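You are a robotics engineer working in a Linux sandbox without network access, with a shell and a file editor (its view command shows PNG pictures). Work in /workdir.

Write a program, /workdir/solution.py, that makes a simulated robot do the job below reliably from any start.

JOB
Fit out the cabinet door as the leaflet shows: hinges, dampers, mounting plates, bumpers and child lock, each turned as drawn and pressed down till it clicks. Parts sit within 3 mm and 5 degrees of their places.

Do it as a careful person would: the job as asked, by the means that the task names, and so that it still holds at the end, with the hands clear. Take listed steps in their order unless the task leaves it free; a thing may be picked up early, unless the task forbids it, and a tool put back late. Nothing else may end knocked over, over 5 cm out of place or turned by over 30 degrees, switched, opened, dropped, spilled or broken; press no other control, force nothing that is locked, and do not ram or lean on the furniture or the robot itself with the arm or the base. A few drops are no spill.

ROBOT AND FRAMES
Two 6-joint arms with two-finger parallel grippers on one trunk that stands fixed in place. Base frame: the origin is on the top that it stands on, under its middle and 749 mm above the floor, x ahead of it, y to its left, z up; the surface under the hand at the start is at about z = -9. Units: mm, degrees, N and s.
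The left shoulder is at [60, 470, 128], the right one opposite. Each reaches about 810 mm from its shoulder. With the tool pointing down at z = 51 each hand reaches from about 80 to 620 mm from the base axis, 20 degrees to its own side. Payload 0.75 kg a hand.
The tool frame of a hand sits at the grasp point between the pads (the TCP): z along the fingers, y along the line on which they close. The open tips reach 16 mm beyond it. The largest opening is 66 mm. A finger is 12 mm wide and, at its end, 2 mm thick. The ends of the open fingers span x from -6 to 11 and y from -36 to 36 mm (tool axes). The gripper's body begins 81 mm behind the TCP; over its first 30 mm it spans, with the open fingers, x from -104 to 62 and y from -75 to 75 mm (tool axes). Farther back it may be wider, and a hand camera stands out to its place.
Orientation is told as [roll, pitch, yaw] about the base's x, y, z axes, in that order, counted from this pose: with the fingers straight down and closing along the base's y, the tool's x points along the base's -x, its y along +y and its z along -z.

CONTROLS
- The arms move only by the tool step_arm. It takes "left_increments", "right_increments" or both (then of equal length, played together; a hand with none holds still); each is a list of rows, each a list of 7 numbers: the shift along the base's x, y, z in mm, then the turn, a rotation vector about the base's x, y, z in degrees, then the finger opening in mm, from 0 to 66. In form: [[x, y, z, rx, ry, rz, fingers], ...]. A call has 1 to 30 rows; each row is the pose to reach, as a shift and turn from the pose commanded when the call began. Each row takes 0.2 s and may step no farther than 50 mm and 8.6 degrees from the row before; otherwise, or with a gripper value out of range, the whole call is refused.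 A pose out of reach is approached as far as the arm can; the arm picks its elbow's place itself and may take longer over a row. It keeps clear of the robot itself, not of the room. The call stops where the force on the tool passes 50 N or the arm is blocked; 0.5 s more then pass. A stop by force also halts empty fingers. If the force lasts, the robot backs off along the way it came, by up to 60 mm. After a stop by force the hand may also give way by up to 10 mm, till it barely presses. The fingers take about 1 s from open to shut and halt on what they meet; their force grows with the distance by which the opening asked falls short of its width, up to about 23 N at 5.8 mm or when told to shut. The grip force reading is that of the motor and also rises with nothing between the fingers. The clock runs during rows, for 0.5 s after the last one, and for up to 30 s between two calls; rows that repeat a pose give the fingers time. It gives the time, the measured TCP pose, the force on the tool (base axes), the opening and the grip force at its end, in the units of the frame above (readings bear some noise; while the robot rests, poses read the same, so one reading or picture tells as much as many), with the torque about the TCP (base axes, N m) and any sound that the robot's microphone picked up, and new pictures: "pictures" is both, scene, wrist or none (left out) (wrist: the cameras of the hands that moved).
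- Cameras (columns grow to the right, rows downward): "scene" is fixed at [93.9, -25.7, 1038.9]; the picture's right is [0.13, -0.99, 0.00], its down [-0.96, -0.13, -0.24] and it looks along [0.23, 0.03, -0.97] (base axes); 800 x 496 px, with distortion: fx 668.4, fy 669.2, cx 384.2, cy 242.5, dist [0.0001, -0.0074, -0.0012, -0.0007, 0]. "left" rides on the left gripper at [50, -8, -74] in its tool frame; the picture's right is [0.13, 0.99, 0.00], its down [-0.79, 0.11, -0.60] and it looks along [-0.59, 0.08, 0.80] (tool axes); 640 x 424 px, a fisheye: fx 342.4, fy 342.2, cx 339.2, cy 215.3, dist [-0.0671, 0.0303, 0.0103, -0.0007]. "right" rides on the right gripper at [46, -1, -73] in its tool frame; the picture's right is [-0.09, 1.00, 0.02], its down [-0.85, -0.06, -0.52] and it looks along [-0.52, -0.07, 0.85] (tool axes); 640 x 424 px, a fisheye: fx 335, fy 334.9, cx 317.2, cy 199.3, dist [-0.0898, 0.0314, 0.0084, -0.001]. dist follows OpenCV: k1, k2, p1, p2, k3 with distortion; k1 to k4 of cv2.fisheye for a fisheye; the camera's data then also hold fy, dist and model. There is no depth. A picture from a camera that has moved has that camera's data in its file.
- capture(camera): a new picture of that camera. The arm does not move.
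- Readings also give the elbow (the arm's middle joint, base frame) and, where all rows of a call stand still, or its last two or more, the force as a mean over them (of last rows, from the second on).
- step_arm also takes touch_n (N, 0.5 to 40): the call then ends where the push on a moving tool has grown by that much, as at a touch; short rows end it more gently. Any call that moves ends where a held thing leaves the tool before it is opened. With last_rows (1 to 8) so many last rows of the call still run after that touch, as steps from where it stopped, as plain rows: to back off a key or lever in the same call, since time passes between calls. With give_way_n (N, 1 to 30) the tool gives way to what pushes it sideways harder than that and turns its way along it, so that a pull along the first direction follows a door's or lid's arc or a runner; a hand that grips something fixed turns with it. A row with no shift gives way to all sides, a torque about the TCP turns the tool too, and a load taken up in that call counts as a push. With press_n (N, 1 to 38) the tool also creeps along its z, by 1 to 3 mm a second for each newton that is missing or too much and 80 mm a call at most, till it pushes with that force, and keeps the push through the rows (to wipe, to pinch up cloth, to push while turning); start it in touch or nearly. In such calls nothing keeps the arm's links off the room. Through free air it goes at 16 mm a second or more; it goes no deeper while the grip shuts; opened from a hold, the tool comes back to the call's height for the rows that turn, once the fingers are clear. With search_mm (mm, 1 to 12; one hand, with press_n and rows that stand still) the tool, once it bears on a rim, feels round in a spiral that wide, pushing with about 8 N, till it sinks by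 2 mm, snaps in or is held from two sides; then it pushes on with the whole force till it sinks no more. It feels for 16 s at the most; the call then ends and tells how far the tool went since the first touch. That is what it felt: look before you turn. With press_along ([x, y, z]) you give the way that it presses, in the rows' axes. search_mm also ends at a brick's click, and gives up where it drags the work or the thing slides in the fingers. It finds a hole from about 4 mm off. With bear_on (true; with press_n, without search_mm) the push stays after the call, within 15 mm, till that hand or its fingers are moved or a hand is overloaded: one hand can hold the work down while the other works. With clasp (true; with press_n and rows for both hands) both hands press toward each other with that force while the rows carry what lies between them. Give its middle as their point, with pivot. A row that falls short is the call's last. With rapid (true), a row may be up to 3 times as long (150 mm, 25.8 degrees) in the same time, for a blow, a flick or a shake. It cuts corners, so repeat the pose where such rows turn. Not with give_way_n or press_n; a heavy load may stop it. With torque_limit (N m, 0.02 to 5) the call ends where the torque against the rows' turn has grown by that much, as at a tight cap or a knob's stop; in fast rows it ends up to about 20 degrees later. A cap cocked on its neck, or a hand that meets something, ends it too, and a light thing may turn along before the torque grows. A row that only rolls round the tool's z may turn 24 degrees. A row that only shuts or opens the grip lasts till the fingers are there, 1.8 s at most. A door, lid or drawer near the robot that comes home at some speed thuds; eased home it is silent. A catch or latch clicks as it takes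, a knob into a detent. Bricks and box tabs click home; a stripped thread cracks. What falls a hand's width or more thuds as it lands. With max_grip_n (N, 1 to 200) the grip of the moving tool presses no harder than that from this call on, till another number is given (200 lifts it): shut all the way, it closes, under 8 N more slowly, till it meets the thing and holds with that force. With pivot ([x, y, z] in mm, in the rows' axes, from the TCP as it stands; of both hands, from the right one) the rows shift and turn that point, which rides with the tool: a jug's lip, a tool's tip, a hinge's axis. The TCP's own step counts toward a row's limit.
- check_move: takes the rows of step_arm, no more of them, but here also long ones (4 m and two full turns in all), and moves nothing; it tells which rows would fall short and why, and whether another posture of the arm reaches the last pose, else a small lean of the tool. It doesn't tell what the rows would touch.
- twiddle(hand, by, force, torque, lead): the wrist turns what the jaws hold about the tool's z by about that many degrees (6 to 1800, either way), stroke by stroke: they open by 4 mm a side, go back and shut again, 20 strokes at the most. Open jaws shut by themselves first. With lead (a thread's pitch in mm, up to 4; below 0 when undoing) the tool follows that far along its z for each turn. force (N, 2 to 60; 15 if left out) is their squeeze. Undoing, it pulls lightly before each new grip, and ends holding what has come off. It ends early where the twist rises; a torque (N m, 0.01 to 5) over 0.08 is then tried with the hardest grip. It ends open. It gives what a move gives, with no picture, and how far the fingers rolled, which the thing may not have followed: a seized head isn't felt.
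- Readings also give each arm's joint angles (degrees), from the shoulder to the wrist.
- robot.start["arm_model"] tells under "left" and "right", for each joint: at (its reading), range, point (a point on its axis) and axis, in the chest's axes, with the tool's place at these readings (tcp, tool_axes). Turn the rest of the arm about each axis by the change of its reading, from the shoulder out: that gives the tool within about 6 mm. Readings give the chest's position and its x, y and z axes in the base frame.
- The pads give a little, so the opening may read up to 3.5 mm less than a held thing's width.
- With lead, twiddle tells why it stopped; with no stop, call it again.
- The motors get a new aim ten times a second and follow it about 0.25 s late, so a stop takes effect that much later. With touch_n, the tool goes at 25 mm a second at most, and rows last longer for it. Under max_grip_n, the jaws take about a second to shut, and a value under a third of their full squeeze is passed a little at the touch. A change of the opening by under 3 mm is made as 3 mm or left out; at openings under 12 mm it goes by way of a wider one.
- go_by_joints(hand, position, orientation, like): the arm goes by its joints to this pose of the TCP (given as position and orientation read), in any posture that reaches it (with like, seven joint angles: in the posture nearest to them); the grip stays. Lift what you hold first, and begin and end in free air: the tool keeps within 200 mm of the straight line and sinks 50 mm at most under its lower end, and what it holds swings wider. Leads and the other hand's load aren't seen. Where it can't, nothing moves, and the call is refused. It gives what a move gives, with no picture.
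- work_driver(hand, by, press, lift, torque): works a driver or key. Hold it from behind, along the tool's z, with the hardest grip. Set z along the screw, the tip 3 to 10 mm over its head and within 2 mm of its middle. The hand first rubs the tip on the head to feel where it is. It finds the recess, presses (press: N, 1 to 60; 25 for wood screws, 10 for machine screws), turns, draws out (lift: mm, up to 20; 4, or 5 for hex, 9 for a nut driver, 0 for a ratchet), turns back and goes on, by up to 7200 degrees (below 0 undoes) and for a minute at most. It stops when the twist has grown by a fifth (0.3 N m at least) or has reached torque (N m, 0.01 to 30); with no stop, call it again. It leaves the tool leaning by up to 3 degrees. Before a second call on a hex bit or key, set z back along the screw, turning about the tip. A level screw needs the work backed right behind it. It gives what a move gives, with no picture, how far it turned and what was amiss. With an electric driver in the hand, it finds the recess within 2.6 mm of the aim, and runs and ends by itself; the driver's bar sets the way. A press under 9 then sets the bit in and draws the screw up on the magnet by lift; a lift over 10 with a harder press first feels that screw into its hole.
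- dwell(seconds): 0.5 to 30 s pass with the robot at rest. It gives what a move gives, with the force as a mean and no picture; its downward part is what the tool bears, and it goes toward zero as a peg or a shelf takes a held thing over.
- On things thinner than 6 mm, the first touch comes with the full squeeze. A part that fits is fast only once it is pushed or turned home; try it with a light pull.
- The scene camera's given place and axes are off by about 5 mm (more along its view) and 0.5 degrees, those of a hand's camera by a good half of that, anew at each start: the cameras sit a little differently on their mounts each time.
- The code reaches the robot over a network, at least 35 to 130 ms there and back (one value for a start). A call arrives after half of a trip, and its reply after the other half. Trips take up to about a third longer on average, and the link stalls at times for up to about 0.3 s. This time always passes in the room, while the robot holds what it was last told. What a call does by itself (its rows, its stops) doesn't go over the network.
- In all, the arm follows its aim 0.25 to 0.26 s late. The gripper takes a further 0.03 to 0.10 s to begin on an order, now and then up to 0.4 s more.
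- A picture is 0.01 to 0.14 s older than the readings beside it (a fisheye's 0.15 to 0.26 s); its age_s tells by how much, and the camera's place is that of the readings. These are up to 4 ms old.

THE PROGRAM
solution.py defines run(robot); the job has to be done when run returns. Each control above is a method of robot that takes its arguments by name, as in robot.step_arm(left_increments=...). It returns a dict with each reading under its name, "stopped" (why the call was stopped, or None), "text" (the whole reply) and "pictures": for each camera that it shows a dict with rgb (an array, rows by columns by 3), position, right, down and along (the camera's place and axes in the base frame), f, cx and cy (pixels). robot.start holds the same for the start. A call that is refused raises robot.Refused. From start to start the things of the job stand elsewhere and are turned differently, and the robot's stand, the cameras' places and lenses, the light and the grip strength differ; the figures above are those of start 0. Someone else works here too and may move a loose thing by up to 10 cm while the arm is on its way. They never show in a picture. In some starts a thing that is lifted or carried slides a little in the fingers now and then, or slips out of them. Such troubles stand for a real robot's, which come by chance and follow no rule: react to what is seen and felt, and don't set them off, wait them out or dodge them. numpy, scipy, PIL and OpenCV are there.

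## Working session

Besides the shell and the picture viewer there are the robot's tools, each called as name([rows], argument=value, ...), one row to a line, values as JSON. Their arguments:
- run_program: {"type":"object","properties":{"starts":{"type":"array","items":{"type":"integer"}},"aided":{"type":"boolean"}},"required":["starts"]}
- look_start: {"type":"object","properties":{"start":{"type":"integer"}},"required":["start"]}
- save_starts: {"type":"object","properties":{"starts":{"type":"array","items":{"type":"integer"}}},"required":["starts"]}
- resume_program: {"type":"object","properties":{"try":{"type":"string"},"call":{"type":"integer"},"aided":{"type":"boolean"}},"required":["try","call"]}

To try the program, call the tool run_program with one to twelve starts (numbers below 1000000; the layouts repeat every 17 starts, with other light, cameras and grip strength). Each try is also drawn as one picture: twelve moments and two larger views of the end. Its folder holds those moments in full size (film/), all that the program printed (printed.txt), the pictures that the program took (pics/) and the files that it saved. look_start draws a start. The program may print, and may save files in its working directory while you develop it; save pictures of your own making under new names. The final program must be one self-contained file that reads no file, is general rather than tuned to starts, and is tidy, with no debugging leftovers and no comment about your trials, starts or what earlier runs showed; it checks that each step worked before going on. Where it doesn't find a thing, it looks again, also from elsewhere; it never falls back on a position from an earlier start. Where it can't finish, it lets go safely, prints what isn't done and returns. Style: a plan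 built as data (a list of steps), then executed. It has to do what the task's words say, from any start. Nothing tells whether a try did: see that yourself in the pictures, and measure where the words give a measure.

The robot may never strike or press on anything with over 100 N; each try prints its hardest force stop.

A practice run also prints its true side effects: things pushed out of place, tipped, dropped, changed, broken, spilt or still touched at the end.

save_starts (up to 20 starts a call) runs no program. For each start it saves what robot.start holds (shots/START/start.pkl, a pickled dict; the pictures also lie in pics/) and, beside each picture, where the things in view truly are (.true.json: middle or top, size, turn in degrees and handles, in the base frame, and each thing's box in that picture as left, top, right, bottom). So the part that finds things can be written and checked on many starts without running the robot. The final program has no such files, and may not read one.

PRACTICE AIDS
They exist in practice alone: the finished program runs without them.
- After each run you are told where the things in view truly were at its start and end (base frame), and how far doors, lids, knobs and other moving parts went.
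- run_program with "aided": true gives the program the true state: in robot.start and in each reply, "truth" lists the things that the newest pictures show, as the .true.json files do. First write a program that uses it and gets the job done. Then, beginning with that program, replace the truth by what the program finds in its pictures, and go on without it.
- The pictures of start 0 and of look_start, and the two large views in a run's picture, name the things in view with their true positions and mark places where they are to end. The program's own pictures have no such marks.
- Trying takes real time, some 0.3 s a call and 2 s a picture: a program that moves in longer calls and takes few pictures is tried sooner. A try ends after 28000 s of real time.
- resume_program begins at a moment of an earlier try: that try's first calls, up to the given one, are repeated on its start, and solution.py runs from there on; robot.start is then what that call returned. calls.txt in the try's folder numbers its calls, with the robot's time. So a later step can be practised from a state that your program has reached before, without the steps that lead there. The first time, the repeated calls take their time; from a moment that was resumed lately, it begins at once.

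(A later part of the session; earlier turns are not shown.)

```bash
cd /workdir; python3 -c "
import json,pickle
for s in [17,34,18,31]:
    seen={}
    for c in ['scene','left','right']:
        d=json.load(open(f'shots/{s}/pics/000_{c}.true.json'))
        for t in d['things']:
            seen[(t['name'],tuple(t['centre']))]=t
    d=pickle.load(open(f'shots/{s}/start.pkl','rb'))
    print('--',s,d['pictures']['scene']['position'],d['left_position'])
    for k in sorted(seen):
        t=seen[k]; print(' ',t['name'][:12].ljust(12),[int(x) for x in t['centre']],[int(x) for x in t['size']],int(t['yaw']),t['tilt'],t['foot_top_z'])
"
```

```text
-- 17 [-548.6  786.6  872.6] [396.3, 606.5, 196.1]
  bored cabine [350, 55, 2] [313, 240, 22] -88 0 [-9.0, 13.0]
  child lock   [213, -248, 5] [48, 27, 52] -81 90 [-9.0, 18.0]
  cup hinge    [399, 335, 45] [65, 43, 80] -104 1 [4.0, 85.0]
  cup hinge    [445, -239, 45] [65, 43, 80] -90 1 [4.0, 85.0]
  door bumper  [317, 462, -2] [15, 15, 18] 54 92 [-10.0, 7.0]
  door bumper  [331, -342, -2] [15, 15, 18] -40 92 [-9.0, 6.0]
  first hinge  [331, 351, 10] [188, 230, 38] -104 0 [-9.0, 29.0]
  hinge damper [328, 237, 0] [25, 22, 28] -157 73 [-15.0, 15.0]
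  hinge damper [441, -126, 4] [25, 22, 28] 45 90 [-9.0, 16.0]
  mounting pla [348, 369, 43] [52, 21, 54] 58 0 [16.0, 70.0]
  mounting pla [383, -257, 43] [52, 21, 54] 88 0 [16.0, 70.0]
  second hinge [375, -239, 10] [188, 230, 38] -90 0 [-9.0, 29.0]
-- 34 [ 128.7 -411.4  941.8] [396.1, 606.4, 195.7]
  bored cabine [350, 55, 2] [313, 240, 22] -88 0 [-9.0, 13.0]
  child lock   [214, -242, 5] [48, 27, 52] -122 90 [-9.0, 18.0]
  cup hinge    [399, 335, 45] [65, 43, 80] -104 1 [4.0, 85.0]
  cup hinge    [445, -239, 45] [65, 43, 80] -90 1 [4.0, 85.0]
  door bumper  [317, 461, -2] [15, 15, 18] 41 92 [-10.0, 6.0]
  door bumper  [331, -342, -2] [15, 15, 18] -40 92 [-9.0, 6.0]
  first hinge  [331, 351, 10] [188, 230, 38] -104 0 [-9.0, 29.0]
  hinge damper [319, 235, 0] [25, 22, 28] -104 73 [-15.0, 15.0]
  hinge damper [423, -126, 0] [25, 22, 28] 4 73 [-15.0, 15.0]
  mounting pla [348, 369, 43] [52, 21, 54] 58 0 [16.0, 70.0]
  mounting pla [383, -257, 43] [52, 21, 54] 88 0 [16.0, 70.0]
  second hinge [375, -239, 10] [188, 230, 38] -90 0 [-9.0, 29.0]
-- 18 [-149.7 -336.9  777.8] [347.5, 52.7, 206.6]
  bored cabine [333, 44, 3] [283, 217, 20] 173 0 [-7.0, 13.0]
  child lock   [171, -229, 6] [43, 25, 47] 51 90 [-7.0, 18.0]
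  cup hinge    [366, 329, 42] [59, 39, 73] -98 1 [5.0, 78.0]
  cup hinge    [374, -216, 42] [59, 39, 73] -103 1 [5.0, 78.0]
  door bumper  [276, 445, 1] [13, 13, 16] 78 180 [-7.0, 9.0]
  door bumper  [423, -106, 0] [13, 13, 16] -170 92 [-8.0, 8.0]
  door leaflet [605, 39, 123] [411, 189, 260] -93 0 [-7.0, 253.0]
  first hinge  [303, 338, 10] [170, 208, 34] -98 0 [-7.0, 27.0]
  hinge damper [318, -155, 21] [23, 20, 25] -130 0 [8.0, 34.0]
  hinge damper [421, 306, 3] [23, 20, 25] -108 90 [-7.0, 14.0]
  mounting pla [304, -220, 41] [47, 19, 49] 84 0 [16.0, 65.0]
  mounting pla [321, 375, 41] [47, 19, 49] 80 0 [16.0, 65.0]
  second hinge [313, -202, 10] [170, 208, 34] -103 0 [-7.0, 27.0]
-- 31 [-262.2  868.7  979.5] [394.6, 471.4, 236.3]
  bored cabine [292, 43, 9] [302, 232, 21] -10 0 [-1.0, 20.0]
  child lock   [146, -324, 12] [46, 26, 50] -91 90 [-1.0, 25.0]
  cup hinge    [401, -344, 10] [62, 41, 78] 126 108 [-21.0, 42.0]
  cup hinge    [445, 278, 22] [62, 41, 78] -147 84 [-3.0, 47.0]
  door bumper  [158, -274, 6] [14, 14, 17] -160 92 [-2.0, 13.0]
  door bumper  [243, 360, 6] [14, 14, 17] -170 92 [-2.0, 13.0]
  first hinge  [355, 314, 17] [181, 221, 36] -21 0 [-1.0, 35.0]
  hinge damper [225, -124, 12] [24, 22, 27] -119 180 [-1.0, 26.0]
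  hinge damper [400, 291, 28] [24, 22, 27] 0 0 [15.0, 42.0]
  mounting pla [300, 331, 49] [50, 21, 52] 155 0 [23.0, 75.0]
  mounting pla [309, -275, 49] [50, 21, 52] 92 0 [23.0, 75.0]
  second hinge [281, -240, 17] [181, 221, 36] -83 0 [-1.0, 35.0]
```

```bash
mkdir -p /workdir/dev && cd /workdir && cat > dev/base0.py <<'EOF'
import numpy as np, cv2, pickle, time
from scipy.spatial.transform import Rotation as Rot
R0 = np.diag([-1., 1., -1.])
def tool_R(rpy): return Rot.from_euler('xyz', rpy, degrees=True).as_matrix() @ R0
class Bot:
    def __init__(s, robot):
        s.r = robot; s.last = robot.start; s.gap = {'left': 66., 'right': 66.}; s.n = 0
    def pose(s, h):
        return np.array(s.last[h + '_position']), tool_R(s.last[h + '_orientation'])
    def move(s, h, p, R, gap=None, step=40, hold=0, **kw):
        p0, Ra = s.pose(h)
        if gap is not None: s.gap[h] = gap
        d = np.array(p, float) - p0; w = Rot.from_matrix(R @ Ra.T).as_rotvec(degrees=True)
        n = int(max(1, np.ceil(np.linalg.norm(d) / step), np.ceil(np.linalg.norm(w) / 8)))
        rows = [[*map(float, d * (i + 1) / n), *map(float, w * (i + 1) / n), s.gap[h]] for i in range(n)]
        rows += [rows[-1]] * hold
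        s.last = s.r.step_arm(**{h + '_increments': rows}, **kw)
        if s.last['stopped']: print('STOP', s.last['stopped'])
        return s.last
    def rel(s, h, d, w=(0,0,0), gap=None, n=1, hold=0, **kw):
        if gap is not None: s.gap[h] = gap
        d=np.array(d,float); w=np.array(w,float)
        rows = [[*map(float, d * (i + 1) / n), *map(float, w * (i + 1) / n), s.gap[h]] for i in range(n)]
        rows += [rows[-1]] * hold
        s.last = s.r.step_arm(**{h + '_increments': rows}, **kw)
        if s.last['stopped']: print('STOP', s.last['stopped'])
        return s.last
    def snap(s, cam, tag=''):
        r = s.r.capture(camera=cam)
        r = dict(r); r['state'] = {k: v for k, v in s.last.items() if k != 'pictures'}
        pickle.dump(r, open(f'snap{s.n:03d}.pkl', 'wb')); s.n += 1
        return r
EOF
cat dev/base0.py > solution.py; cat >> solution.py <<'EOF'
def run(robot):
    import os
    print(os.getcwd(), os.cpu_count())
    b = Bot(robot)
    t=time.time()
    b.move('right', [330,-400,260], tool_R([0,0,0]))
    print(time.time()-t, b.last['text'])
    for y in (90,-20,-110):
      for x,z in ((500,215),(480,140)):
        b.move('left', [x+(-y)*0.14,y,z], tool_R([0,-25,0]))
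        print(b.last['left_position'],b.last['left_orientation'],b.last['left_joint angles'],b.last['left_wrist_force'])
        t=time.time(); r=b.snap('left'); print(time.time()-t)
    print(r.keys(), r['text'])
    b.move('left', [350,300,250], tool_R([0,0,0]))
    b.snap('scene')
    t=time.time(); a=np.random.rand(1500,1500); a@a; print('mm',time.time()-t)
    t=time.time(); sum(i*i for i in range(10**7)); print('py',time.time()-t)
EOF
```

```text
(no output)
```

run_program(starts=[0], aided=true)

```text
start 0: the program ran to its end; ended at 10 s after 15 calls; force stops 0; side effects: none; picture: runs/004_start0/film.png
truly, at the start (base frame, mm): bored cabinet door middle [350.0, 55.0, 2.0], turned -88.0 degrees; cup hinge middle [399.0, 335.0, 45.0], turned -104.0 degrees; cup hinge middle [445.0, -240.0, 45.0], turned -90.0 degrees; hinge damper middle [309.0, 244.0, 0.0], turned -155.0 degrees; hinge damper middle [419.0, -120.0, 0.0], turned -113.0 degrees; mounting plate middle [348.0, 369.0, 43.0], turned 58.0 degrees; mounting plate middle [383.0, -257.0, 43.0], turned 88.0 degrees; door bumper middle [331.0, -342.0, -2.0], turned -40.0 degrees; child lock middle [203.0, -242.0, 5.0], turned -91.0 degrees; second hinge board middle [375.0, -239.0, 10.0], turned -90.0 degrees; door leaflet middle [626.0, -29.0, 114.0], turned -82.0 degrees; first hinge board middle [331.0, 351.0, 10.0], turned -104.0 degrees
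truly, at the end (base frame, mm): bored cabinet door middle [350.0, 55.0, 2.0], turned -88.0 degrees; cup hinge middle [399.0, 335.0, 45.0], turned -104.0 degrees; cup hinge middle [445.0, -240.0, 45.0], turned -90.0 degrees; hinge damper middle [309.0, 244.0, 0.0], turned -155.0 degrees; hinge damper middle [419.0, -120.0, 0.0], turned -113.0 degrees; mounting plate middle [348.0, 369.0, 43.0], turned 58.0 degrees; mounting plate middle [383.0, -257.0, 43.0], turned 88.0 degrees; door bumper middle [317.0, 461.0, -2.0], turned 54.0 degrees; door bumper middle [331.0, -342.0, -2.0], turned -40.0 degrees; child lock middle [203.0, -242.0, 5.0], turned -91.0 degrees; first hinge board middle [331.0, 351.0, 10.0], turned -104.0 degrees; second hinge board middle [375.0, -239.0, 10.0], turned -90.0 degrees
/workdir/runs/004_start0 2
0.7152445316314697 t: 1.0
left_position: [347.9, 46.0, 204.5]
left_orientation: [1.0, 0.9, -0.6]
left_wrist_force: [-1.3, 2.4, -1.0]
left_ft_torque: [-0.01, -0.07, 0.04]
left_finger_gap: 65.9
left_grasp_force: 0.1
left_joint angles: [55.8, 36.3, 0.0, 40.3, 0.2, 104.8, 55.1]
left_elbow: [187.0, 284.0, 334.9]
right_position: [331.6, -397.4, 260.4]
right_orientation: [0.1, -0.1, 0.1]
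right_wrist_force: [6.0, 2.9, 4.1]
right_ft_torque: [-0.04, 0.0, -0.08]
right_finger_gap: 65.9
right_grasp_force: 0.1
right_joint angles: [14.9, -14.6, 0.0, 99.5, 0.1, 95.0, 14.8]
right_elbow: [43.1, -475.1, 433.2]
right joints allow a turn about the tool's z of: [160.0, -190.0]
chest position: [-0.1, -0.1, 128.1]
chest axes: [[1.0, 0.0, 0.0], [0.0, 1.0, 0.0], [0.0, 0.0, 1.0]]
[487.8, 88.5, 205.0] [0.8, -23.7, -0.4] [47.8, 35.3, 0.0, 45.2, -17.9, 83.9, 47.0] [10.7, -10.9, 3.2]
1.035515308380127
[466.1, 91.1, 143.5] [0.2, -25.5, -0.5] [49.8, 29.2, 0.0, 67.9, -20.8, 67.2, 54.7] [8.6, -9.6, 0.6]
0.7804381847381592
[486.3, 27.2, 184.2] [-0.3, -25.5, 0.0] [52.4, 55.5, 0.0, 11.8, -19.8, 95.9, 47.3] [1.1, -0.8, -1.3]
0.7644476890563965
[487.6, 25.5, 175.8] [0.2, -25.3, -0.3] [52.4, 56.6, 0.0, 11.4, -19.9, 95.7, 47.3] [1.4, -0.1, -4.0]
0.6947386264801025
[487.6, 25.5, 175.6] [0.2, -25.3, -0.3] [52.4, 56.6, 0.0, 11.4, -19.9, 95.7, 47.3] [2.0, -1.3, -3.7]
0.6916215419769287
[487.6, 25.5, 175.4] [0.2, -25.3, -0.2] [52.4, 56.6, 0.0, 11.4, -19.9, 95.7, 47.3] [1.4, -0.6, -3.7]
0.6912810802459717
dict_keys(['stopped', 'text', 'taken', 'truth', 'pictures', 'state']) taken
mm 0.12737751007080078
py 0.622406005859375
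```

```bash
cd /workdir; ls runs/004_start0 runs/004_start0/*/; cat runs/004_start0/calls.txt | cut -c1-200; python3 -c "
import cv2,numpy as np,pickle
ims=[pickle.load(open(f'runs/004_start0/snap{i:03d}.pkl','rb'))['pictures']['left']['rgb'][::-1,::-1,::-1] for i in range(4)]
cv2.imwrite('tmp/m.png',cv2.resize(np.vstack([np.hstack(ims[i:i+2]) for i in range(0,4,2)]),None,fx=1.5,fy=1.5,interpolation=cv2.INTER_CUBIC))
print(pickle.load(open(f'runs/004_start0/snap000.pkl','rb'))['truth'])
"; df -h /workdir
```

```text
runs/004_start0:
calls.txt
film
film.png
pics
printed.txt
snap000.pkl
snap001.pkl
snap002.pkl
snap003.pkl
snap004.pkl
snap005.pkl
snap006.pkl
solution.py

runs/004_start0/film/:
00_0s.png
01_0s.png
02_5s.png
03_5s.png
04_5s.png
05_10s.png
06_10s.png
07_10s.png
08_10s.png
09_10s.png
10_10s.png
11_10s.png

runs/004_start0/pics/:
000_left.json
000_left.png
000_right.json
000_right.png
000_scene.json
000_scene.png
003_left.json
003_left.png
005_left.json
005_left.png
007_left.json
007_left.png
010_left.json
010_left.png
012_left.json
012_left.png
014_left.json
014_left.png
017_scene.json
017_scene.png
1 1.0 s step_arm
2 2.4 s step_arm
3 2.4 s capture
4 3.5 s step_arm
5 3.6 s capture
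6 5.0 s step_arm
7 5.0 s capture
8 5.8 s step_arm
9 5.9 s capture
10 6.7 s step_arm
11 6.8 s capture
12 7.6 s step_arm
13 7.6 s capture
14 10.2 s step_arm
15 10.2 s capture
[{'name': 'bored cabinet door', 'centre': [350.0, 55.0, 2.0], 'size': [313.0, 240.0, 22.0], 'yaw': -88.0, 'tilt': 0, 'foot_top_z': [-9.0, 13.0]}, {'name': 'cup hinge', 'centre': [399.0, 335.0, 45.0], 'size': [65.0, 43.0, 80.0], 'yaw': -104.0, 'tilt': 1, 'foot_top_z': [4.0, 85.0]}, {'name': 'cup hinge', 'centre': [445.0, -240.0, 45.0], 'size': [65.0, 43.0, 80.0], 'yaw': -90.0, 'tilt': 1, 'foot_top_z': [4.0, 85.0]}, {'name': 'hinge damper', 'centre': [309.0, 244.0, 0.0], 'size': [25.0, 22.0, 28.0], 'yaw': -155.0, 'tilt': 73, 'foot_top_z': [-15.0, 15.0]}, {'name': 'hinge damper', 'centre': [419.0, -120.0, 0.0], 'size': [25.0, 22.0, 28.0], 'yaw': -113.0, 'tilt': 73, 'foot_top_z': [-15.0, 15.0]}, {'name': 'mounting plate', 'centre': [348.0, 369.0, 43.0], 'size': [52.0, 21.0, 54.0], 'yaw': 58.0, 'tilt': 0, 'foot_top_z': [16.0, 70.0]}, {'name': 'mounting plate', 'centre': [383.0, -257.0, 43.0], 'size': [52.0, 21.0, 54.0], 'yaw': 88.0, 'tilt': 0, 'foot_top_z': [16.0, 70.0]}, {'name': 'door bumper', 'centre': [331.0, -342.0, -2.0], 'size': [15.0, 15.0, 18.0], 'yaw': -40.0, 'tilt': 92, 'foot_top_z': [-9.0, 6.0]}, {'name': 'child lock', 'centre': [203.0, -242.0, 5.0], 'size': [48.0, 27.0, 52.0], 'yaw': -91.0, 'tilt': 90, 'foot_top_z': [-9.0, 18.0]}, {'name': 'door leaflet', 'centre': [626.0, -29.0, 114.0], 'size': [389.0, 178.0, 246.0], 'yaw': -82.0, 'tilt': 0, 'foot_top_z': [-9.0, 237.0]}, {'name': 'second hinge board', 'centre': [375.0, -239.0, 10.0], 'size': [188.0, 230.0, 38.0], 'yaw': -90.0, 'tilt': 0, 'foot_top_z': [-9.0, 29.0]}, {'name': 'first hinge board', 'centre': [331.0, 351.0, 10.0], 'size': [188.0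, 230.0, 38.0], 'yaw': -104.0, 'tilt': 0, 'foot_top_z': [-9.0, 29.0]}]
Filesystem      Size  Used Avail Use% Mounted on
/dev/vda        252G  1.5G   80G   2% /
```

View /workdir/tmp/m.png

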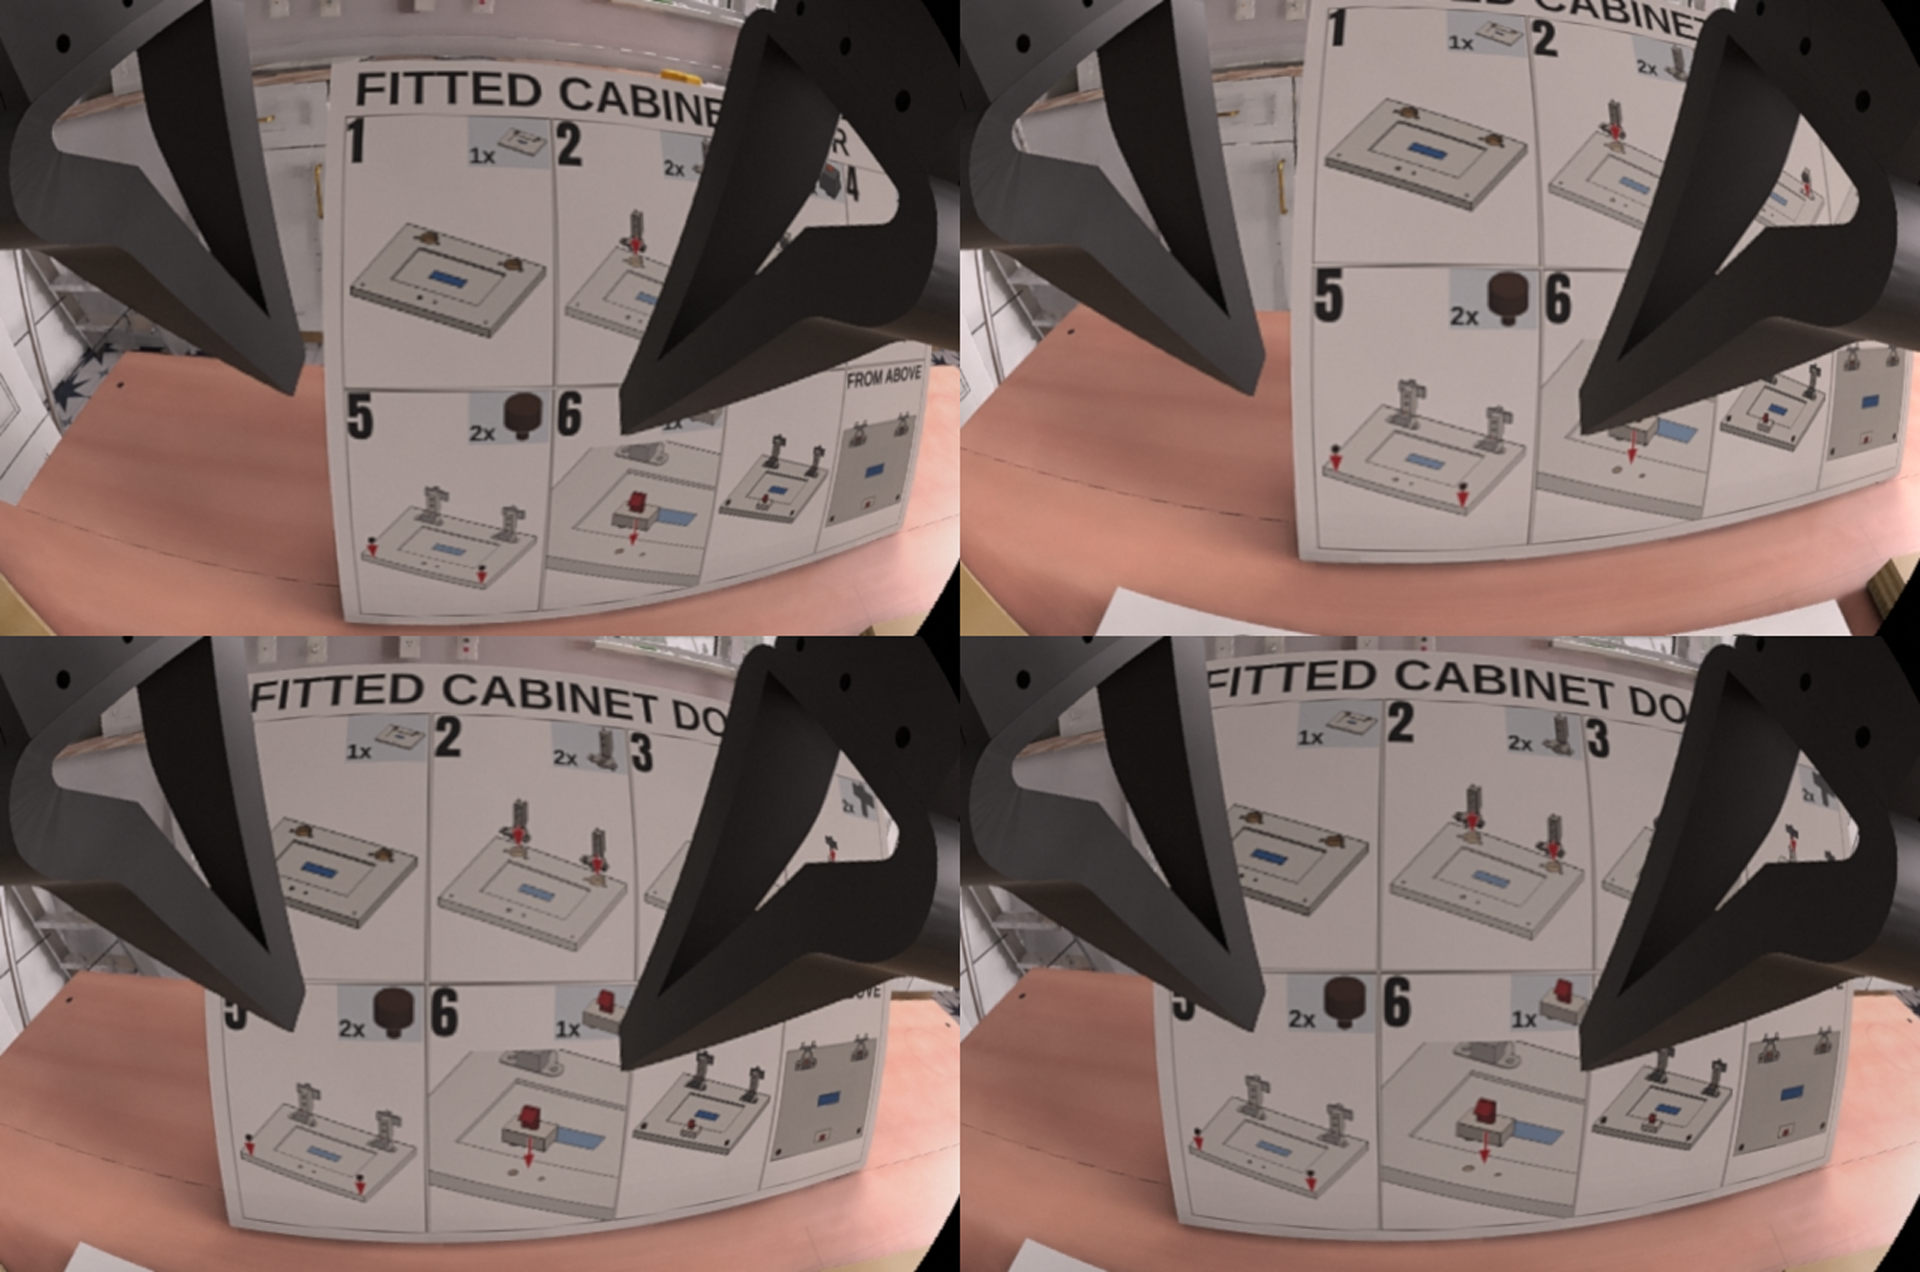

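```bash
cd /workdir && cat >> dev/base0.py <<'EOF'
SIDE = {'left': -1., 'right': 1.}
def shoulder(h): return np.array([60., -470. * SIDE[h], 128.1])
L1, L2, L3, OFF = 305.9, 300., 199.8, 11.27
def Rz(a): return Rot.from_euler('z', a, degrees=True).as_matrix()
def Ry(a): return Rot.from_euler('y', a, degrees=True).as_matrix()
def Rx(a): return Rot.from_euler('x', a, degrees=True).as_matrix()
def ik(h, p, R):
    w = np.asarray(p) - R[:, 2] * L3 - shoulder(h)
    d = np.linalg.norm(w)
    if d > 603 or d < 120: return None
    q1 = np.degrees(np.arctan2(w[1], w[0]))
    bend = np.degrees(np.arccos((d * d - L1 * L1 - L2 * L2) / (2 * L1 * L2)))
    a = np.degrees(np.arctan2(np.hypot(w[0], w[1]), w[2]) - np.arccos((d * d + L1 * L1 - L2 * L2) / (2 * d * L1)))
    M = (Rz(q1) @ Ry(a + bend)).T @ R
    q4, q5, q6 = Rot.from_matrix(M).as_euler('ZYZ', degrees=True)
    s = SIDE[h]
    return np.array([s * q1, a - OFF, bend + OFF, s * q4, q5, s * q6])
def fk(h, q):
    s = SIDE[h]
    A = Rz(s * q[0]); e = shoulder(h) + A @ Ry(q[1] + OFF)[:, 2] * L1
    B = A @ Ry(q[1] + q[2]); w = e + B[:, 2] * L2
    R = B @ Rz(s * q[3]) @ Ry(q[4]) @ Rz(s * q[5])
    return w + R[:, 2] * L3, R
EOF
python3 -c "
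import sys; sys.path.insert(0,'dev')
from base0 import *
for i in range(4):
    d=pickle.load(open(f'runs/004_start0/snap{i:03d}.pkl','rb'))['state']
    for h in ['left','right']:
        q=np.array(d[h+'_joint angles'])[[0,1,3,4,5,6]]
        print(q, ik(h,d[h+'_position'],tool_R(d[h+'_orientation'])), (fk(h,q)[0]-d[h+'_position']).round(1))
for s in range(17):
    d=pickle.load(open(f'shots/{s}/start.pkl','rb'))
    o=[]
    for h in ['left','right']:
        c=d['pictures'][h]; R=tool_R(d[h+'_orientation'])
        o+=[(R.T@(c['position']-d[h+'_position'])).round(1), (R.T@c['along']).round(2), (R.T@c['right']).round(2)]
    print(*o)
"
```

```text
[ 47.8  35.3  45.2 -17.9  83.9  47. ] [ 47.83796509  35.18353261  45.39977753 -17.89496604  83.78626229
  47.09687813] [ 0.4  0.1 -0. ]
[ 14.9 -14.7  99.6   0.1  95.   14.7] [ 1.48743286e+01 -1.47474728e+01  9.97251914e+01  9.71072030e-02
  9.49969418e+01  1.46828083e+01] [0.4 0.3 0.4]
[ 49.8  29.2  67.9 -20.8  67.2  54.7] [ 49.80606732  29.13414582  67.98978506 -20.89162146  67.17980604
  54.85660249] [ 0.  -0.3 -0.2]
[ 14.9 -14.7  99.6   0.1  95.   14.6] [ 1.48743286e+01 -1.47474728e+01  9.97251914e+01  9.71072030e-02
  9.49969418e+01  1.46828083e+01] [0.4 0.3 0.4]
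[ 52.4  55.5  11.8 -19.8  95.9  47.3] None [-0.1 -0.3 -0.1]
[ 14.9 -14.7  99.7   0.1  95.   14.6] [ 1.48743286e+01 -1.47474728e+01  9.97251914e+01  9.71072030e-02
  9.49969418e+01  1.46828083e+01] [ 0.1  0.2 -0.1]
[ 52.4  56.6  11.4 -19.9  95.7  47.3] None [ 0.1 -0.  -0.8]
[ 14.9 -14.7  99.7   0.1  95.   14.6] [ 1.48743286e+01 -1.47474728e+01  9.97251914e+01  9.71072030e-02
  9.49969418e+01  1.46828083e+01] [ 0.1  0.2 -0.1]
[ 49.9  -7.4 -73.9] [-0.59  0.08  0.8 ] [0.13 0.99 0.  ] [ 45.8  -0.3 -73.2] [-0.52 -0.07  0.85] [-0.09  1.    0.02]
[ 56.1   0.9 -72.7] [-0.56 -0.01  0.83] [0.1  0.99 0.08] [ 47.4  -0.6 -70.1] [-0.58 -0.1   0.81] [-0.12  0.99  0.03]
[ 55.2  -4.3 -72.1] [-0.5   0.09  0.86] [ 0.08  1.   -0.05] [ 52.    9.2 -74.1] [-0.53  0.02  0.85] [0.05 1.   0.01]
[ 49.5  -1.2 -75.1] [-0.54  0.04  0.84] [ 0.08  1.   -0.  ] [ 52.3   8.  -74.7] [-0.64 -0.01  0.77] [-0.    1.    0.01]
[ 48.9  -4.8 -72.6] [-0.64  0.    0.77] [0.07 1.   0.05] [ 55.3   5.3 -74.5] [-0.53 -0.08  0.84] [-0.03  1.    0.07]
[ 49.5  -6.  -69.4] [-0.6   0.04  0.8 ] [0.11 0.99 0.04] [ 52.8  -0.3 -74.9] [-0.57 -0.1   0.82] [-0.18  0.98 -0.01]
[ 55.6   2.6 -73. ] [-0.58 -0.02  0.82] [0.11 0.99 0.1 ] [ 45.2   0.9 -73.2] [-0.63  0.02  0.77] [-0.08  0.99 -0.09]
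[ 50.1  -2.7 -74.4] [-0.51  0.1   0.85] [ 0.01  0.99 -0.11] [ 53.3   0.6 -73.2] [-0.54 -0.08  0.84] [-0.05  1.    0.06]
[ 49.9  -4.7 -75.2] [-0.55  0.04  0.83] [-0.    1.   -0.05] [ 48.3   4.8 -71.8] [-0.56 -0.09  0.82] [-0.14  0.99  0.  ]
[ 47.3  -5.7 -69.3] [-0.63 -0.02  0.77] [0.06 0.99 0.08] [ 44.6   7.9 -70.1] [-0.59 -0.07  0.81] [-0.11  0.99  0.  ]
[ 48.1   2.8 -72.8] [-0.52 -0.04  0.86] [0.03 1.   0.06] [ 53.2   1.3 -70.3] [-0.53 -0.03  0.85] [-0.11  0.99 -0.03]
[ 48.1   1.1 -73.8] [-0.64  0.1   0.76] [ 0.13  0.99 -0.02] [ 49.6  -2.9 -71.3] [-0.63 -0.04  0.77] [-0.13  0.99 -0.06]
[ 49.7   2.7 -69.2] [-0.56  0.04  0.83] [ 0.07  1.   -0.  ] [ 53.2  -1.3 -73.2] [-0.63 -0.04  0.77] [-0.11  0.99 -0.04]
[ 50.2   2.2 -70.9] [-0.61 -0.01  0.79] [0.07 1.   0.07] [ 55.1  -0.7 -75.8] [-0.6   0.01  0.8 ] [ 0.01  1.   -0.  ]
[ 49.7  -2.6 -74.5] [-0.53  0.01  0.85] [0.06 1.   0.03] [ 53.4  -0.7 -72.1] [-0.62 -0.02  0.78] [-0.08  1.   -0.05]
[ 50.1  -2.3 -75.5] [-0.57  0.03  0.82] [0.09 1.   0.02] [ 51.   -1.8 -72.5] [-0.63 -0.02  0.78] [-0.    1.    0.02]
[ 53.3  -3.3 -71.1] [-0.6   0.1   0.79] [ 0.05  0.99 -0.09] [ 44.5   5.3 -71.7] [-0.58 -0.05  0.81] [-0.07  1.    0.02]
```

```bash
cd /workdir && cat >> dev/base0.py <<'EOF'
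LO = np.array([-170, -100, 12, -170, 12, -170.]); HI = np.array([170, 68, 165, 170, 122, 170.])
def ok(q): return q is not None and (q > LO).all() and (q < HI).all()
def joints(b, h): return np.array(b.last[h + '_joint angles'])[[0, 1, 3, 4, 5, 6]]
def jmove(b, h, qs):
    q = joints(b, h); poses = []
    for q1 in qs:
        n = 1
        while True:
            ps = [fk(h, q + (q1 - q) * i / n) for i in range(n + 1)]
            if all(np.linalg.norm(a[0] - c[0]) < 45 and Rot.from_matrix(a[1] @ c[1].T).magnitude() < np.radians(8.2) for a, c in zip(ps, ps[1:])): break
            n += 1
        if not poses: poses = [ps[0]]
        poses += ps[1:]; q = q1
    while len(poses) > 1:
        p0, Ra = poses[0]
        rows = [[*map(float, p - p0), *map(float, Rot.from_matrix(R @ Ra.T).as_rotvec(degrees=True)), b.gap[h]] for p, R in poses[1:31]]
        b.last = b.r.step_arm(**{h + '_increments': rows})
        if b.last['stopped']: print('STOP', b.last['stopped']); return
        poses = poses[30:]
def gripper_pts():
    P = [(x, y, z) for x in (-104, -60, -20, 20, 62) for y in (-75, -35, 0, 35, 75) for z in (-81, -130) if abs(y) < 40 or abs(x) < 30]
    P += [(x, y, z) for x in (-8, 11) for y in (-38, 38) for z in (16, -10, -40)] + [(55, 0, -68)]
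    return np.array(P, float)
def clearance(p, R, truth):
    G = gripper_pts() @ R.T + p; best = G[:, 2].min() + 5
    for t in truth:
        L = (G - t['centre']) @ Rz(t['yaw']); sz = np.array(t['size']) / 2
        if t['tilt'] > 5: sz = np.array([sz.max(), sz.max(), (t['foot_top_z'][1] - t['foot_top_z'][0]) / 2])
        best = min(best, np.linalg.norm(np.maximum(abs(L) - sz, 0), axis=1).min())
    return best
def tour(b, h, c, truth, size, tilts=(20, -5, -35), azs=range(0, 360, 60)):
    views = []
    for tilt in tilts:
        for az in azs:
            R = Rz(az + tilt) @ tool_R([0, tilt, 0])
            for dist in range(int(10 + size * .6), 140, 10):
                p = c - R @ np.array([22 + size * .1, 0, dist])
                q = ik(h, p, R); qh = ik(h, p + [0, 0, 70], R)
                if ok(q) and ok(qh) and clearance(p, R, truth) > 20: views.append((q, qh)); break
    views.sort(key=lambda v: v[0][5] + v[0][3])
    for q, qh in views:
        jmove(b, h, [qh, q]); b.last = b.r.dwell(seconds=0.5); b.snap(h); jmove(b, h, [qh])
    return len(views)
def all_truth(b):
    T = {}
    for t in b.r.start['truth'] + b.last.get('truth', []): T[(t['name'], tuple(t['centre']))] = t
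    for h, y in (('left', 400), ('right', -400)):
        jmove(b, h, [ik(h, [230, y, 260], tool_R([0, 10, 0]))])
    for c in ('left', 'right', 'scene'):
        for t in b.snap(c)['truth']: T[(t['name'], tuple(t['centre']))] = t
    return list(T.values())
EOF
cat dev/base0.py > solution.py; cat >> solution.py <<'EOF'
def run(robot):
    b = Bot(robot)
    T = all_truth(b)
    lf=[t for t in T if 'leaflet' in t['name']]
    if lf and lf[0]['centre'][1]<-150:
        for y in (-200,-260,-330):
            for x,z in ((450,190),(425,110)):
                jmove(b,'right',[ik('right',[x+(y+180)*.1,y,z+20],tool_R([0,-25,0]))]); b.snap('right')
    for t in T:
        if max(t['size'])>100: continue
        h='left' if t['centre'][1]>50 else 'right'
        n0=b.n
        tour(b,h,np.array(t['centre']),T,max(t['size']))
        print(t['name'],t['centre'],t['yaw'],t['tilt'],n0,b.n)
        p,R=b.pose(h); jmove(b,h,[ik(h,[300,-350*SIDE[h],250],R0)])
EOF
```

```text
(no output)
```

run_program(starts=[2,14], aided=true)

```text
start 2: the program ran to its end; ended at 654 s after 554 calls; force stops 0; side effects: none; picture: runs/005_start2/film.png
truly, at the start (base frame, mm): bored cabinet door middle [273.0, -39.0, 1.0], turned 86.0 degrees; cup hinge middle [378.0, 245.0, 43.0], turned -102.0 degrees; cup hinge middle [356.0, -301.0, 43.0], turned -91.0 degrees; hinge damper middle [255.0, 146.0, 1.0], turned 90.0 degrees; hinge damper middle [419.0, -265.0, 1.0], turned 83.0 degrees; mounting plate middle [315.0, 315.0, 41.0], turned -107.0 degrees; mounting plate middle [300.0, -338.0, 41.0], turned 91.0 degrees; door bumper middle [227.0, 225.0, 15.0], turned 117.0 degrees; door bumper middle [213.0, -247.0, 15.0], turned 149.0 degrees; child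 lock middle [211.0, -338.0, 30.0], turned -91.0 degrees; second hinge board middle [288.0, -299.0, 9.0], turned -91.0 degrees; first hinge board middle [312.0, 259.0, 9.0], turned -102.0 degrees; door leaflet middle [557.0, -181.0, 115.0], turned -96.0 degrees
truly, at the end (base frame, mm): bored cabinet door middle [273.0, -39.0, 1.0], turned 86.0 degrees; cup hinge middle [378.0, 245.0, 43.0], turned -102.0 degrees; cup hinge middle [356.0, -301.0, 43.0], turned -91.0 degrees; hinge damper middle [255.0, 146.0, 1.0], turned 90.0 degrees; hinge damper middle [419.0, -265.0, 1.0], turned 83.0 degrees; mounting plate middle [315.0, 315.0, 41.0], turned -107.0 degrees; mounting plate middle [300.0, -338.0, 41.0], turned 91.0 degrees; door bumper middle [227.0, 225.0, 15.0], turned 117.0 degrees; door bumper middle [213.0, -247.0, 15.0], turned 149.0 degrees; child lock middle [211.0, -338.0, 30.0], turned -91.0 degrees; second hinge board middle [288.0, -299.0, 9.0], turned -91.0 degrees; first hinge board middle [312.0, 259.0, 9.0], turned -102.0 degrees; door leaflet middle [557.0, -181.0, 115.0], turned -96.0 degrees
cup hinge [378.0, 245.0, 43.0] -102.0 1 9 25
cup hinge [356.0, -301.0, 43.0] -91.0 1 25 38
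hinge damper [255.0, 146.0, 1.0] 90.0 90 38 55
hinge damper [419.0, -265.0, 1.0] 83.0 90 55 59
mounting plate [315.0, 315.0, 41.0] -107.0 0 59 76
mounting plate [300.0, -338.0, 41.0] 91.0 0 76 90
door bumper [227.0, 225.0, 15.0] 117.0 0 90 107
door bumper [213.0, -247.0, 15.0] 149.0 0 107 124
child lock [211.0, -338.0, 30.0] -91.0 0 124 141

start 14: the program ran to its end; ended at 742 s after 623 calls; force stops 0; side effects: none; picture: runs/005_start14/film.png
truly, at the start (base frame, mm): bored cabinet door middle [292.0, 43.0, 9.0], turned -10.0 degrees; cup hinge middle [447.0, 277.0, 22.0], turned -144.0 degrees; cup hinge middle [395.0, -343.0, 10.0], turned 134.0 degrees; hinge damper middle [400.0, 290.0, 28.0], turned 0.0 degrees; hinge damper middle [216.0, -120.0, 12.0], turned -86.0 degrees; mounting plate middle [300.0, 331.0, 49.0], turned 155.0 degrees; mounting plate middle [309.0, -275.0, 49.0], turned 92.0 degrees; door bumper middle [243.0, 360.0, 6.0], turned -170.0 degrees; door bumper middle [158.0, -274.0, 6.0], turned -160.0 degrees; child lock middle [135.0, -321.0, 12.0], turned -86.0 degrees; first hinge board middle [355.0, 314.0, 17.0], turned -21.0 degrees; second hinge board middle [281.0, -240.0, 17.0], turned -83.0 degrees
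truly, at the end (base frame, mm): bored cabinet door middle [292.0, 43.0, 9.0], turned -10.0 degrees; cup hinge middle [447.0, 277.0, 22.0], turned -144.0 degrees; cup hinge middle [395.0, -343.0, 10.0], turned 134.0 degrees; hinge damper middle [400.0, 290.0, 28.0], turned 0.0 degrees; hinge damper middle [216.0, -120.0, 12.0], turned -86.0 degrees; mounting plate middle [300.0, 331.0, 49.0], turned 155.0 degrees; mounting plate middle [309.0, -275.0, 49.0], turned 92.0 degrees; door bumper middle [243.0, 360.0, 6.0], turned -170.0 degrees; door bumper middle [158.0, -274.0, 6.0], turned -160.0 degrees; child lock middle [135.0, -321.0, 12.0], turned -86.0 degrees; first hinge board middle [355.0, 314.0, 17.0], turned -21.0 degrees; second hinge board middle [281.0, -240.0, 17.0], turned -83.0 degrees; door leaflet middle [586.0, -49.0, 129.0], turned -91.0 degrees
cup hinge [447.0, 277.0, 22.0] -144.0 84 3 20
cup hinge [395.0, -343.0, 10.0] 134.0 108 20 36
hinge damper [400.0, 290.0, 28.0] 0.0 0 36 53
hinge damper [216.0, -120.0, 12.0] -86.0 180 53 71
mounting plate [300.0, 331.0, 49.0] 155.0 0 71 88
mounting plate [309.0, -275.0, 49.0] 92.0 0 88 105
door bumper [243.0, 360.0, 6.0] -170.0 92 105 122
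door bumper [158.0, -274.0, 6.0] -160.0 92 122 139
child lock [135.0, -321.0, 12.0] -86.0 90 139 155
```

```bash
cd /workdir && cat > dev/vw.py <<'EOF'
import numpy as np, cv2, pickle
def proj(c, P):
    A = np.array([c['right'], c['down'], c['along']]); X = (np.asarray(P, float) - c['position']) @ A.T
    r = np.hypot(X[..., 0], X[..., 1]); th = np.arctan2(r, X[..., 2]); k = c['dist']; t2 = th * th
    s = th * (1 + t2 * (k[0] + t2 * (k[1] + t2 * (k[2] + t2 * k[3])))) / np.maximum(r, 1e-9)
    return np.stack([c['cx'] + c['f'] * s * X[..., 0], c['cy'] + c['fy'] * s * X[..., 1]], -1)
def crop(c, target, half, n=300):
    d = np.array(target, float) - c['position']; D = np.linalg.norm(d); d /= D
    r = np.cross(d, [0, 0, 1.]); r /= np.linalg.norm(r); dn = np.cross(d, r)
    g = np.linspace(-half, half, n); U, V = np.meshgrid(g, g)
    uv = proj(c, np.array(target) + U[..., None] * r + V[..., None] * dn).astype(np.float32)
    return cv2.remap(c['rgb'], uv[..., 0], uv[..., 1], cv2.INTER_CUBIC)
def load(run, i):
    d = pickle.load(open(f'/workdir/runs/{run}/snap{i:03d}.pkl', 'rb')); return list(d['pictures'].values())[0]
def sheet(ims, cols, path='/workdir/tmp/m.png', labels=None, gamma=1):
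    ims = [np.ascontiguousarray(i) for i in ims]
    if gamma != 1: ims = [(255 * (i / 255.) ** gamma).astype(np.uint8) for i in ims]
    if labels is not None:
        for i, l in zip(ims, labels): cv2.putText(i, str(l), (3, 14), 0, .5, (0, 255, 0), 1)
    ims = ims + [np.zeros_like(ims[0])] * (-len(ims) % cols)
    cv2.imwrite(path, np.vstack([np.hstack(ims[i:i + cols]) for i in range(0, len(ims), cols)])[..., ::-1])
EOF
cd dev; python3 -c "
from vw import *
sheet([cv2.resize(load('005_start2',i)['rgb'][::-1,::-1][:,100:540],None,fx=1.5,fy=1.5,interpolation=cv2.INTER_CUBIC) for i in (3,5,7,8)],2)
sheet([crop(load('005_start2',i),[378,245,50],62) for i in range(9,24)],5,'../tmp/m2.png',range(9,24))
"
```

```text
(no output)
```

View /workdir/tmp/m.png

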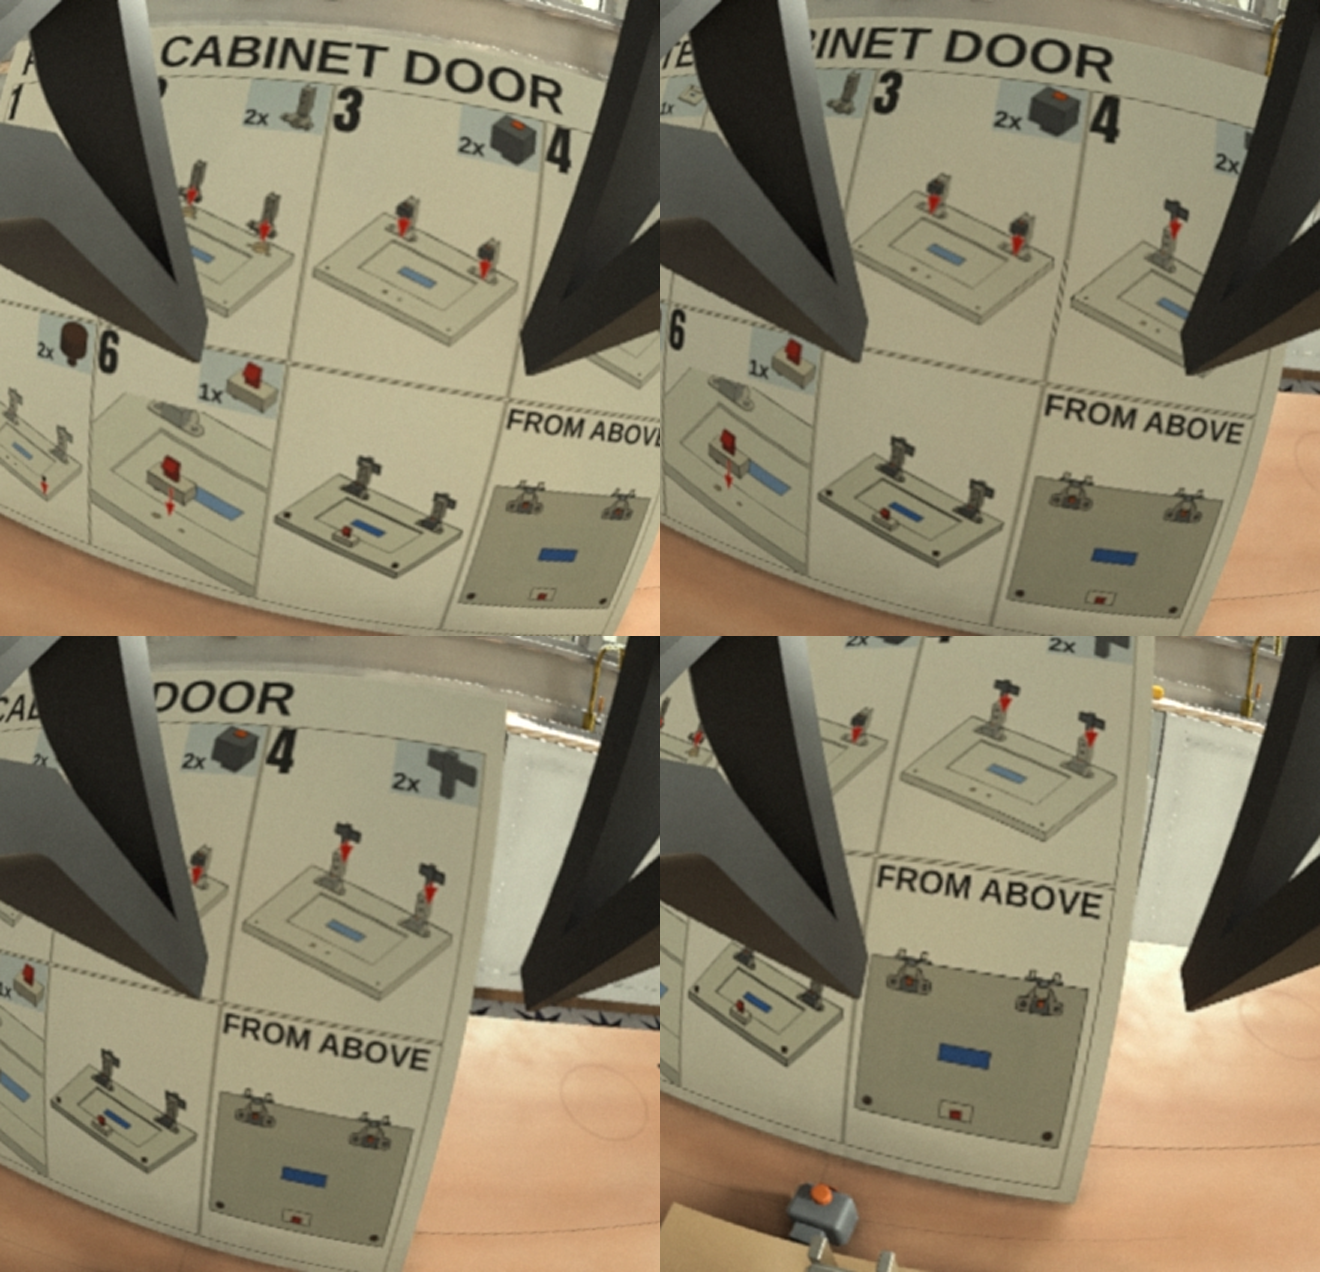

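View /workdir/tmp/m2.png

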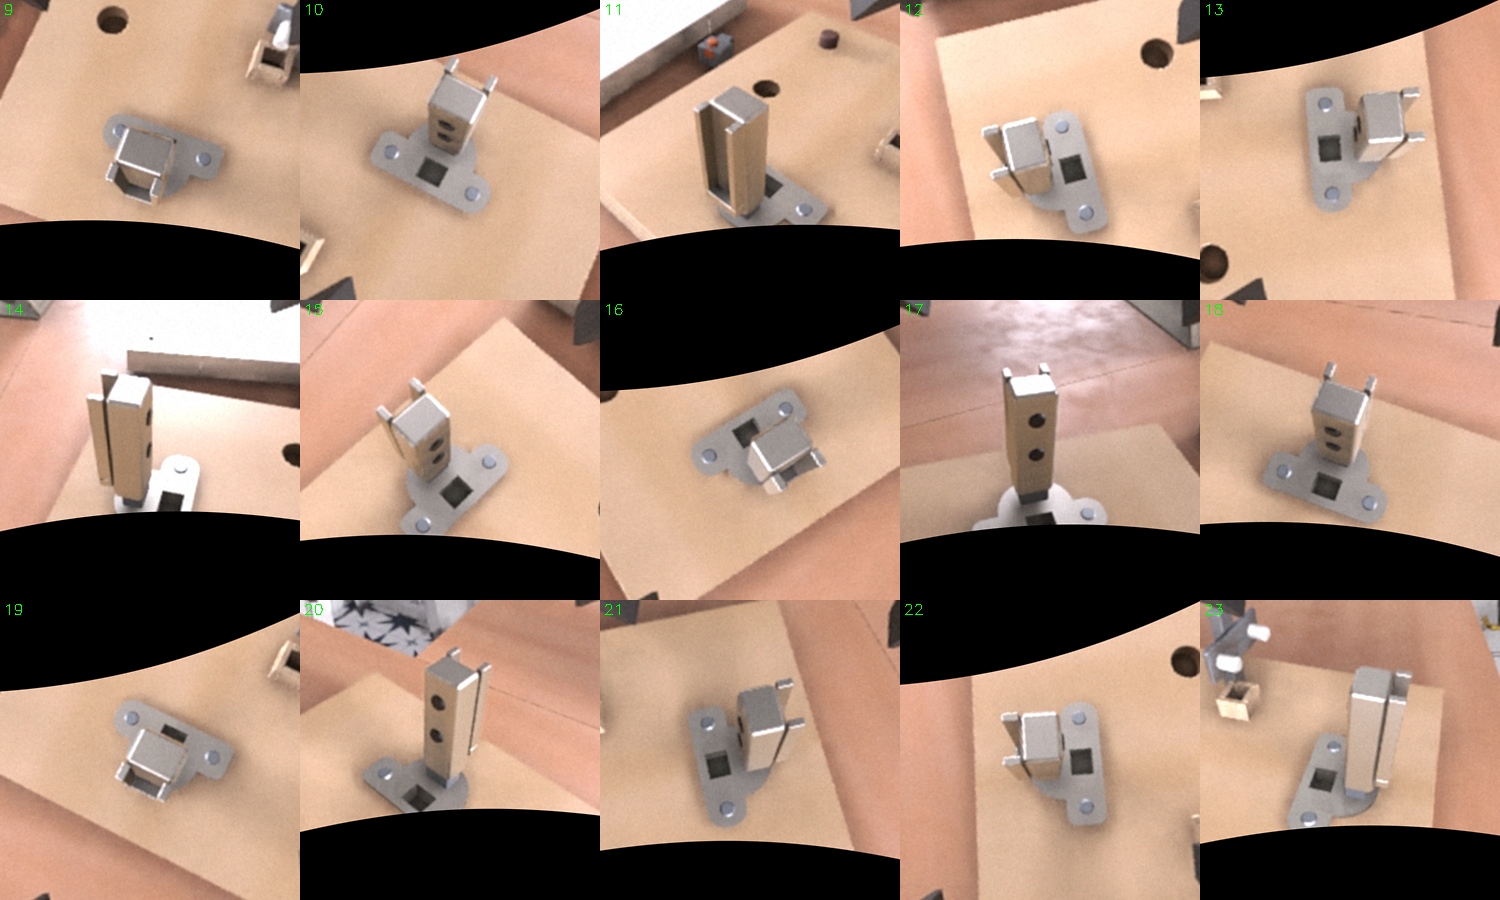

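```bash
cd /workdir/dev; python3 -c "
from vw import *
a=[3,5,7,9,11,13,15,17,20,22,24,26,28,30,32]
sheet([crop(load('005_start14',i),[447,277,22] if i<20 else [395,-343,10],62) for i in a],5,'../tmp/m.png',a)
sheet([crop(load('005_start2',i),[315,315,45],45) for i in range(59,74)],5,'../tmp/m2.png',range(59,74))
sheet([crop(load('005_start2',i),[255,146,1],30,250) for i in range(38,50,2)]+[crop(load('005_start14',i),[400,290,28],30,250) for i in range(36,48,2)]+[crop(load('005_start14',i),[216,-120,12],30,250) for i in range(53,65)],6,'../tmp/m3.png',gamma=.7)
"
```

```text
(no output)
```

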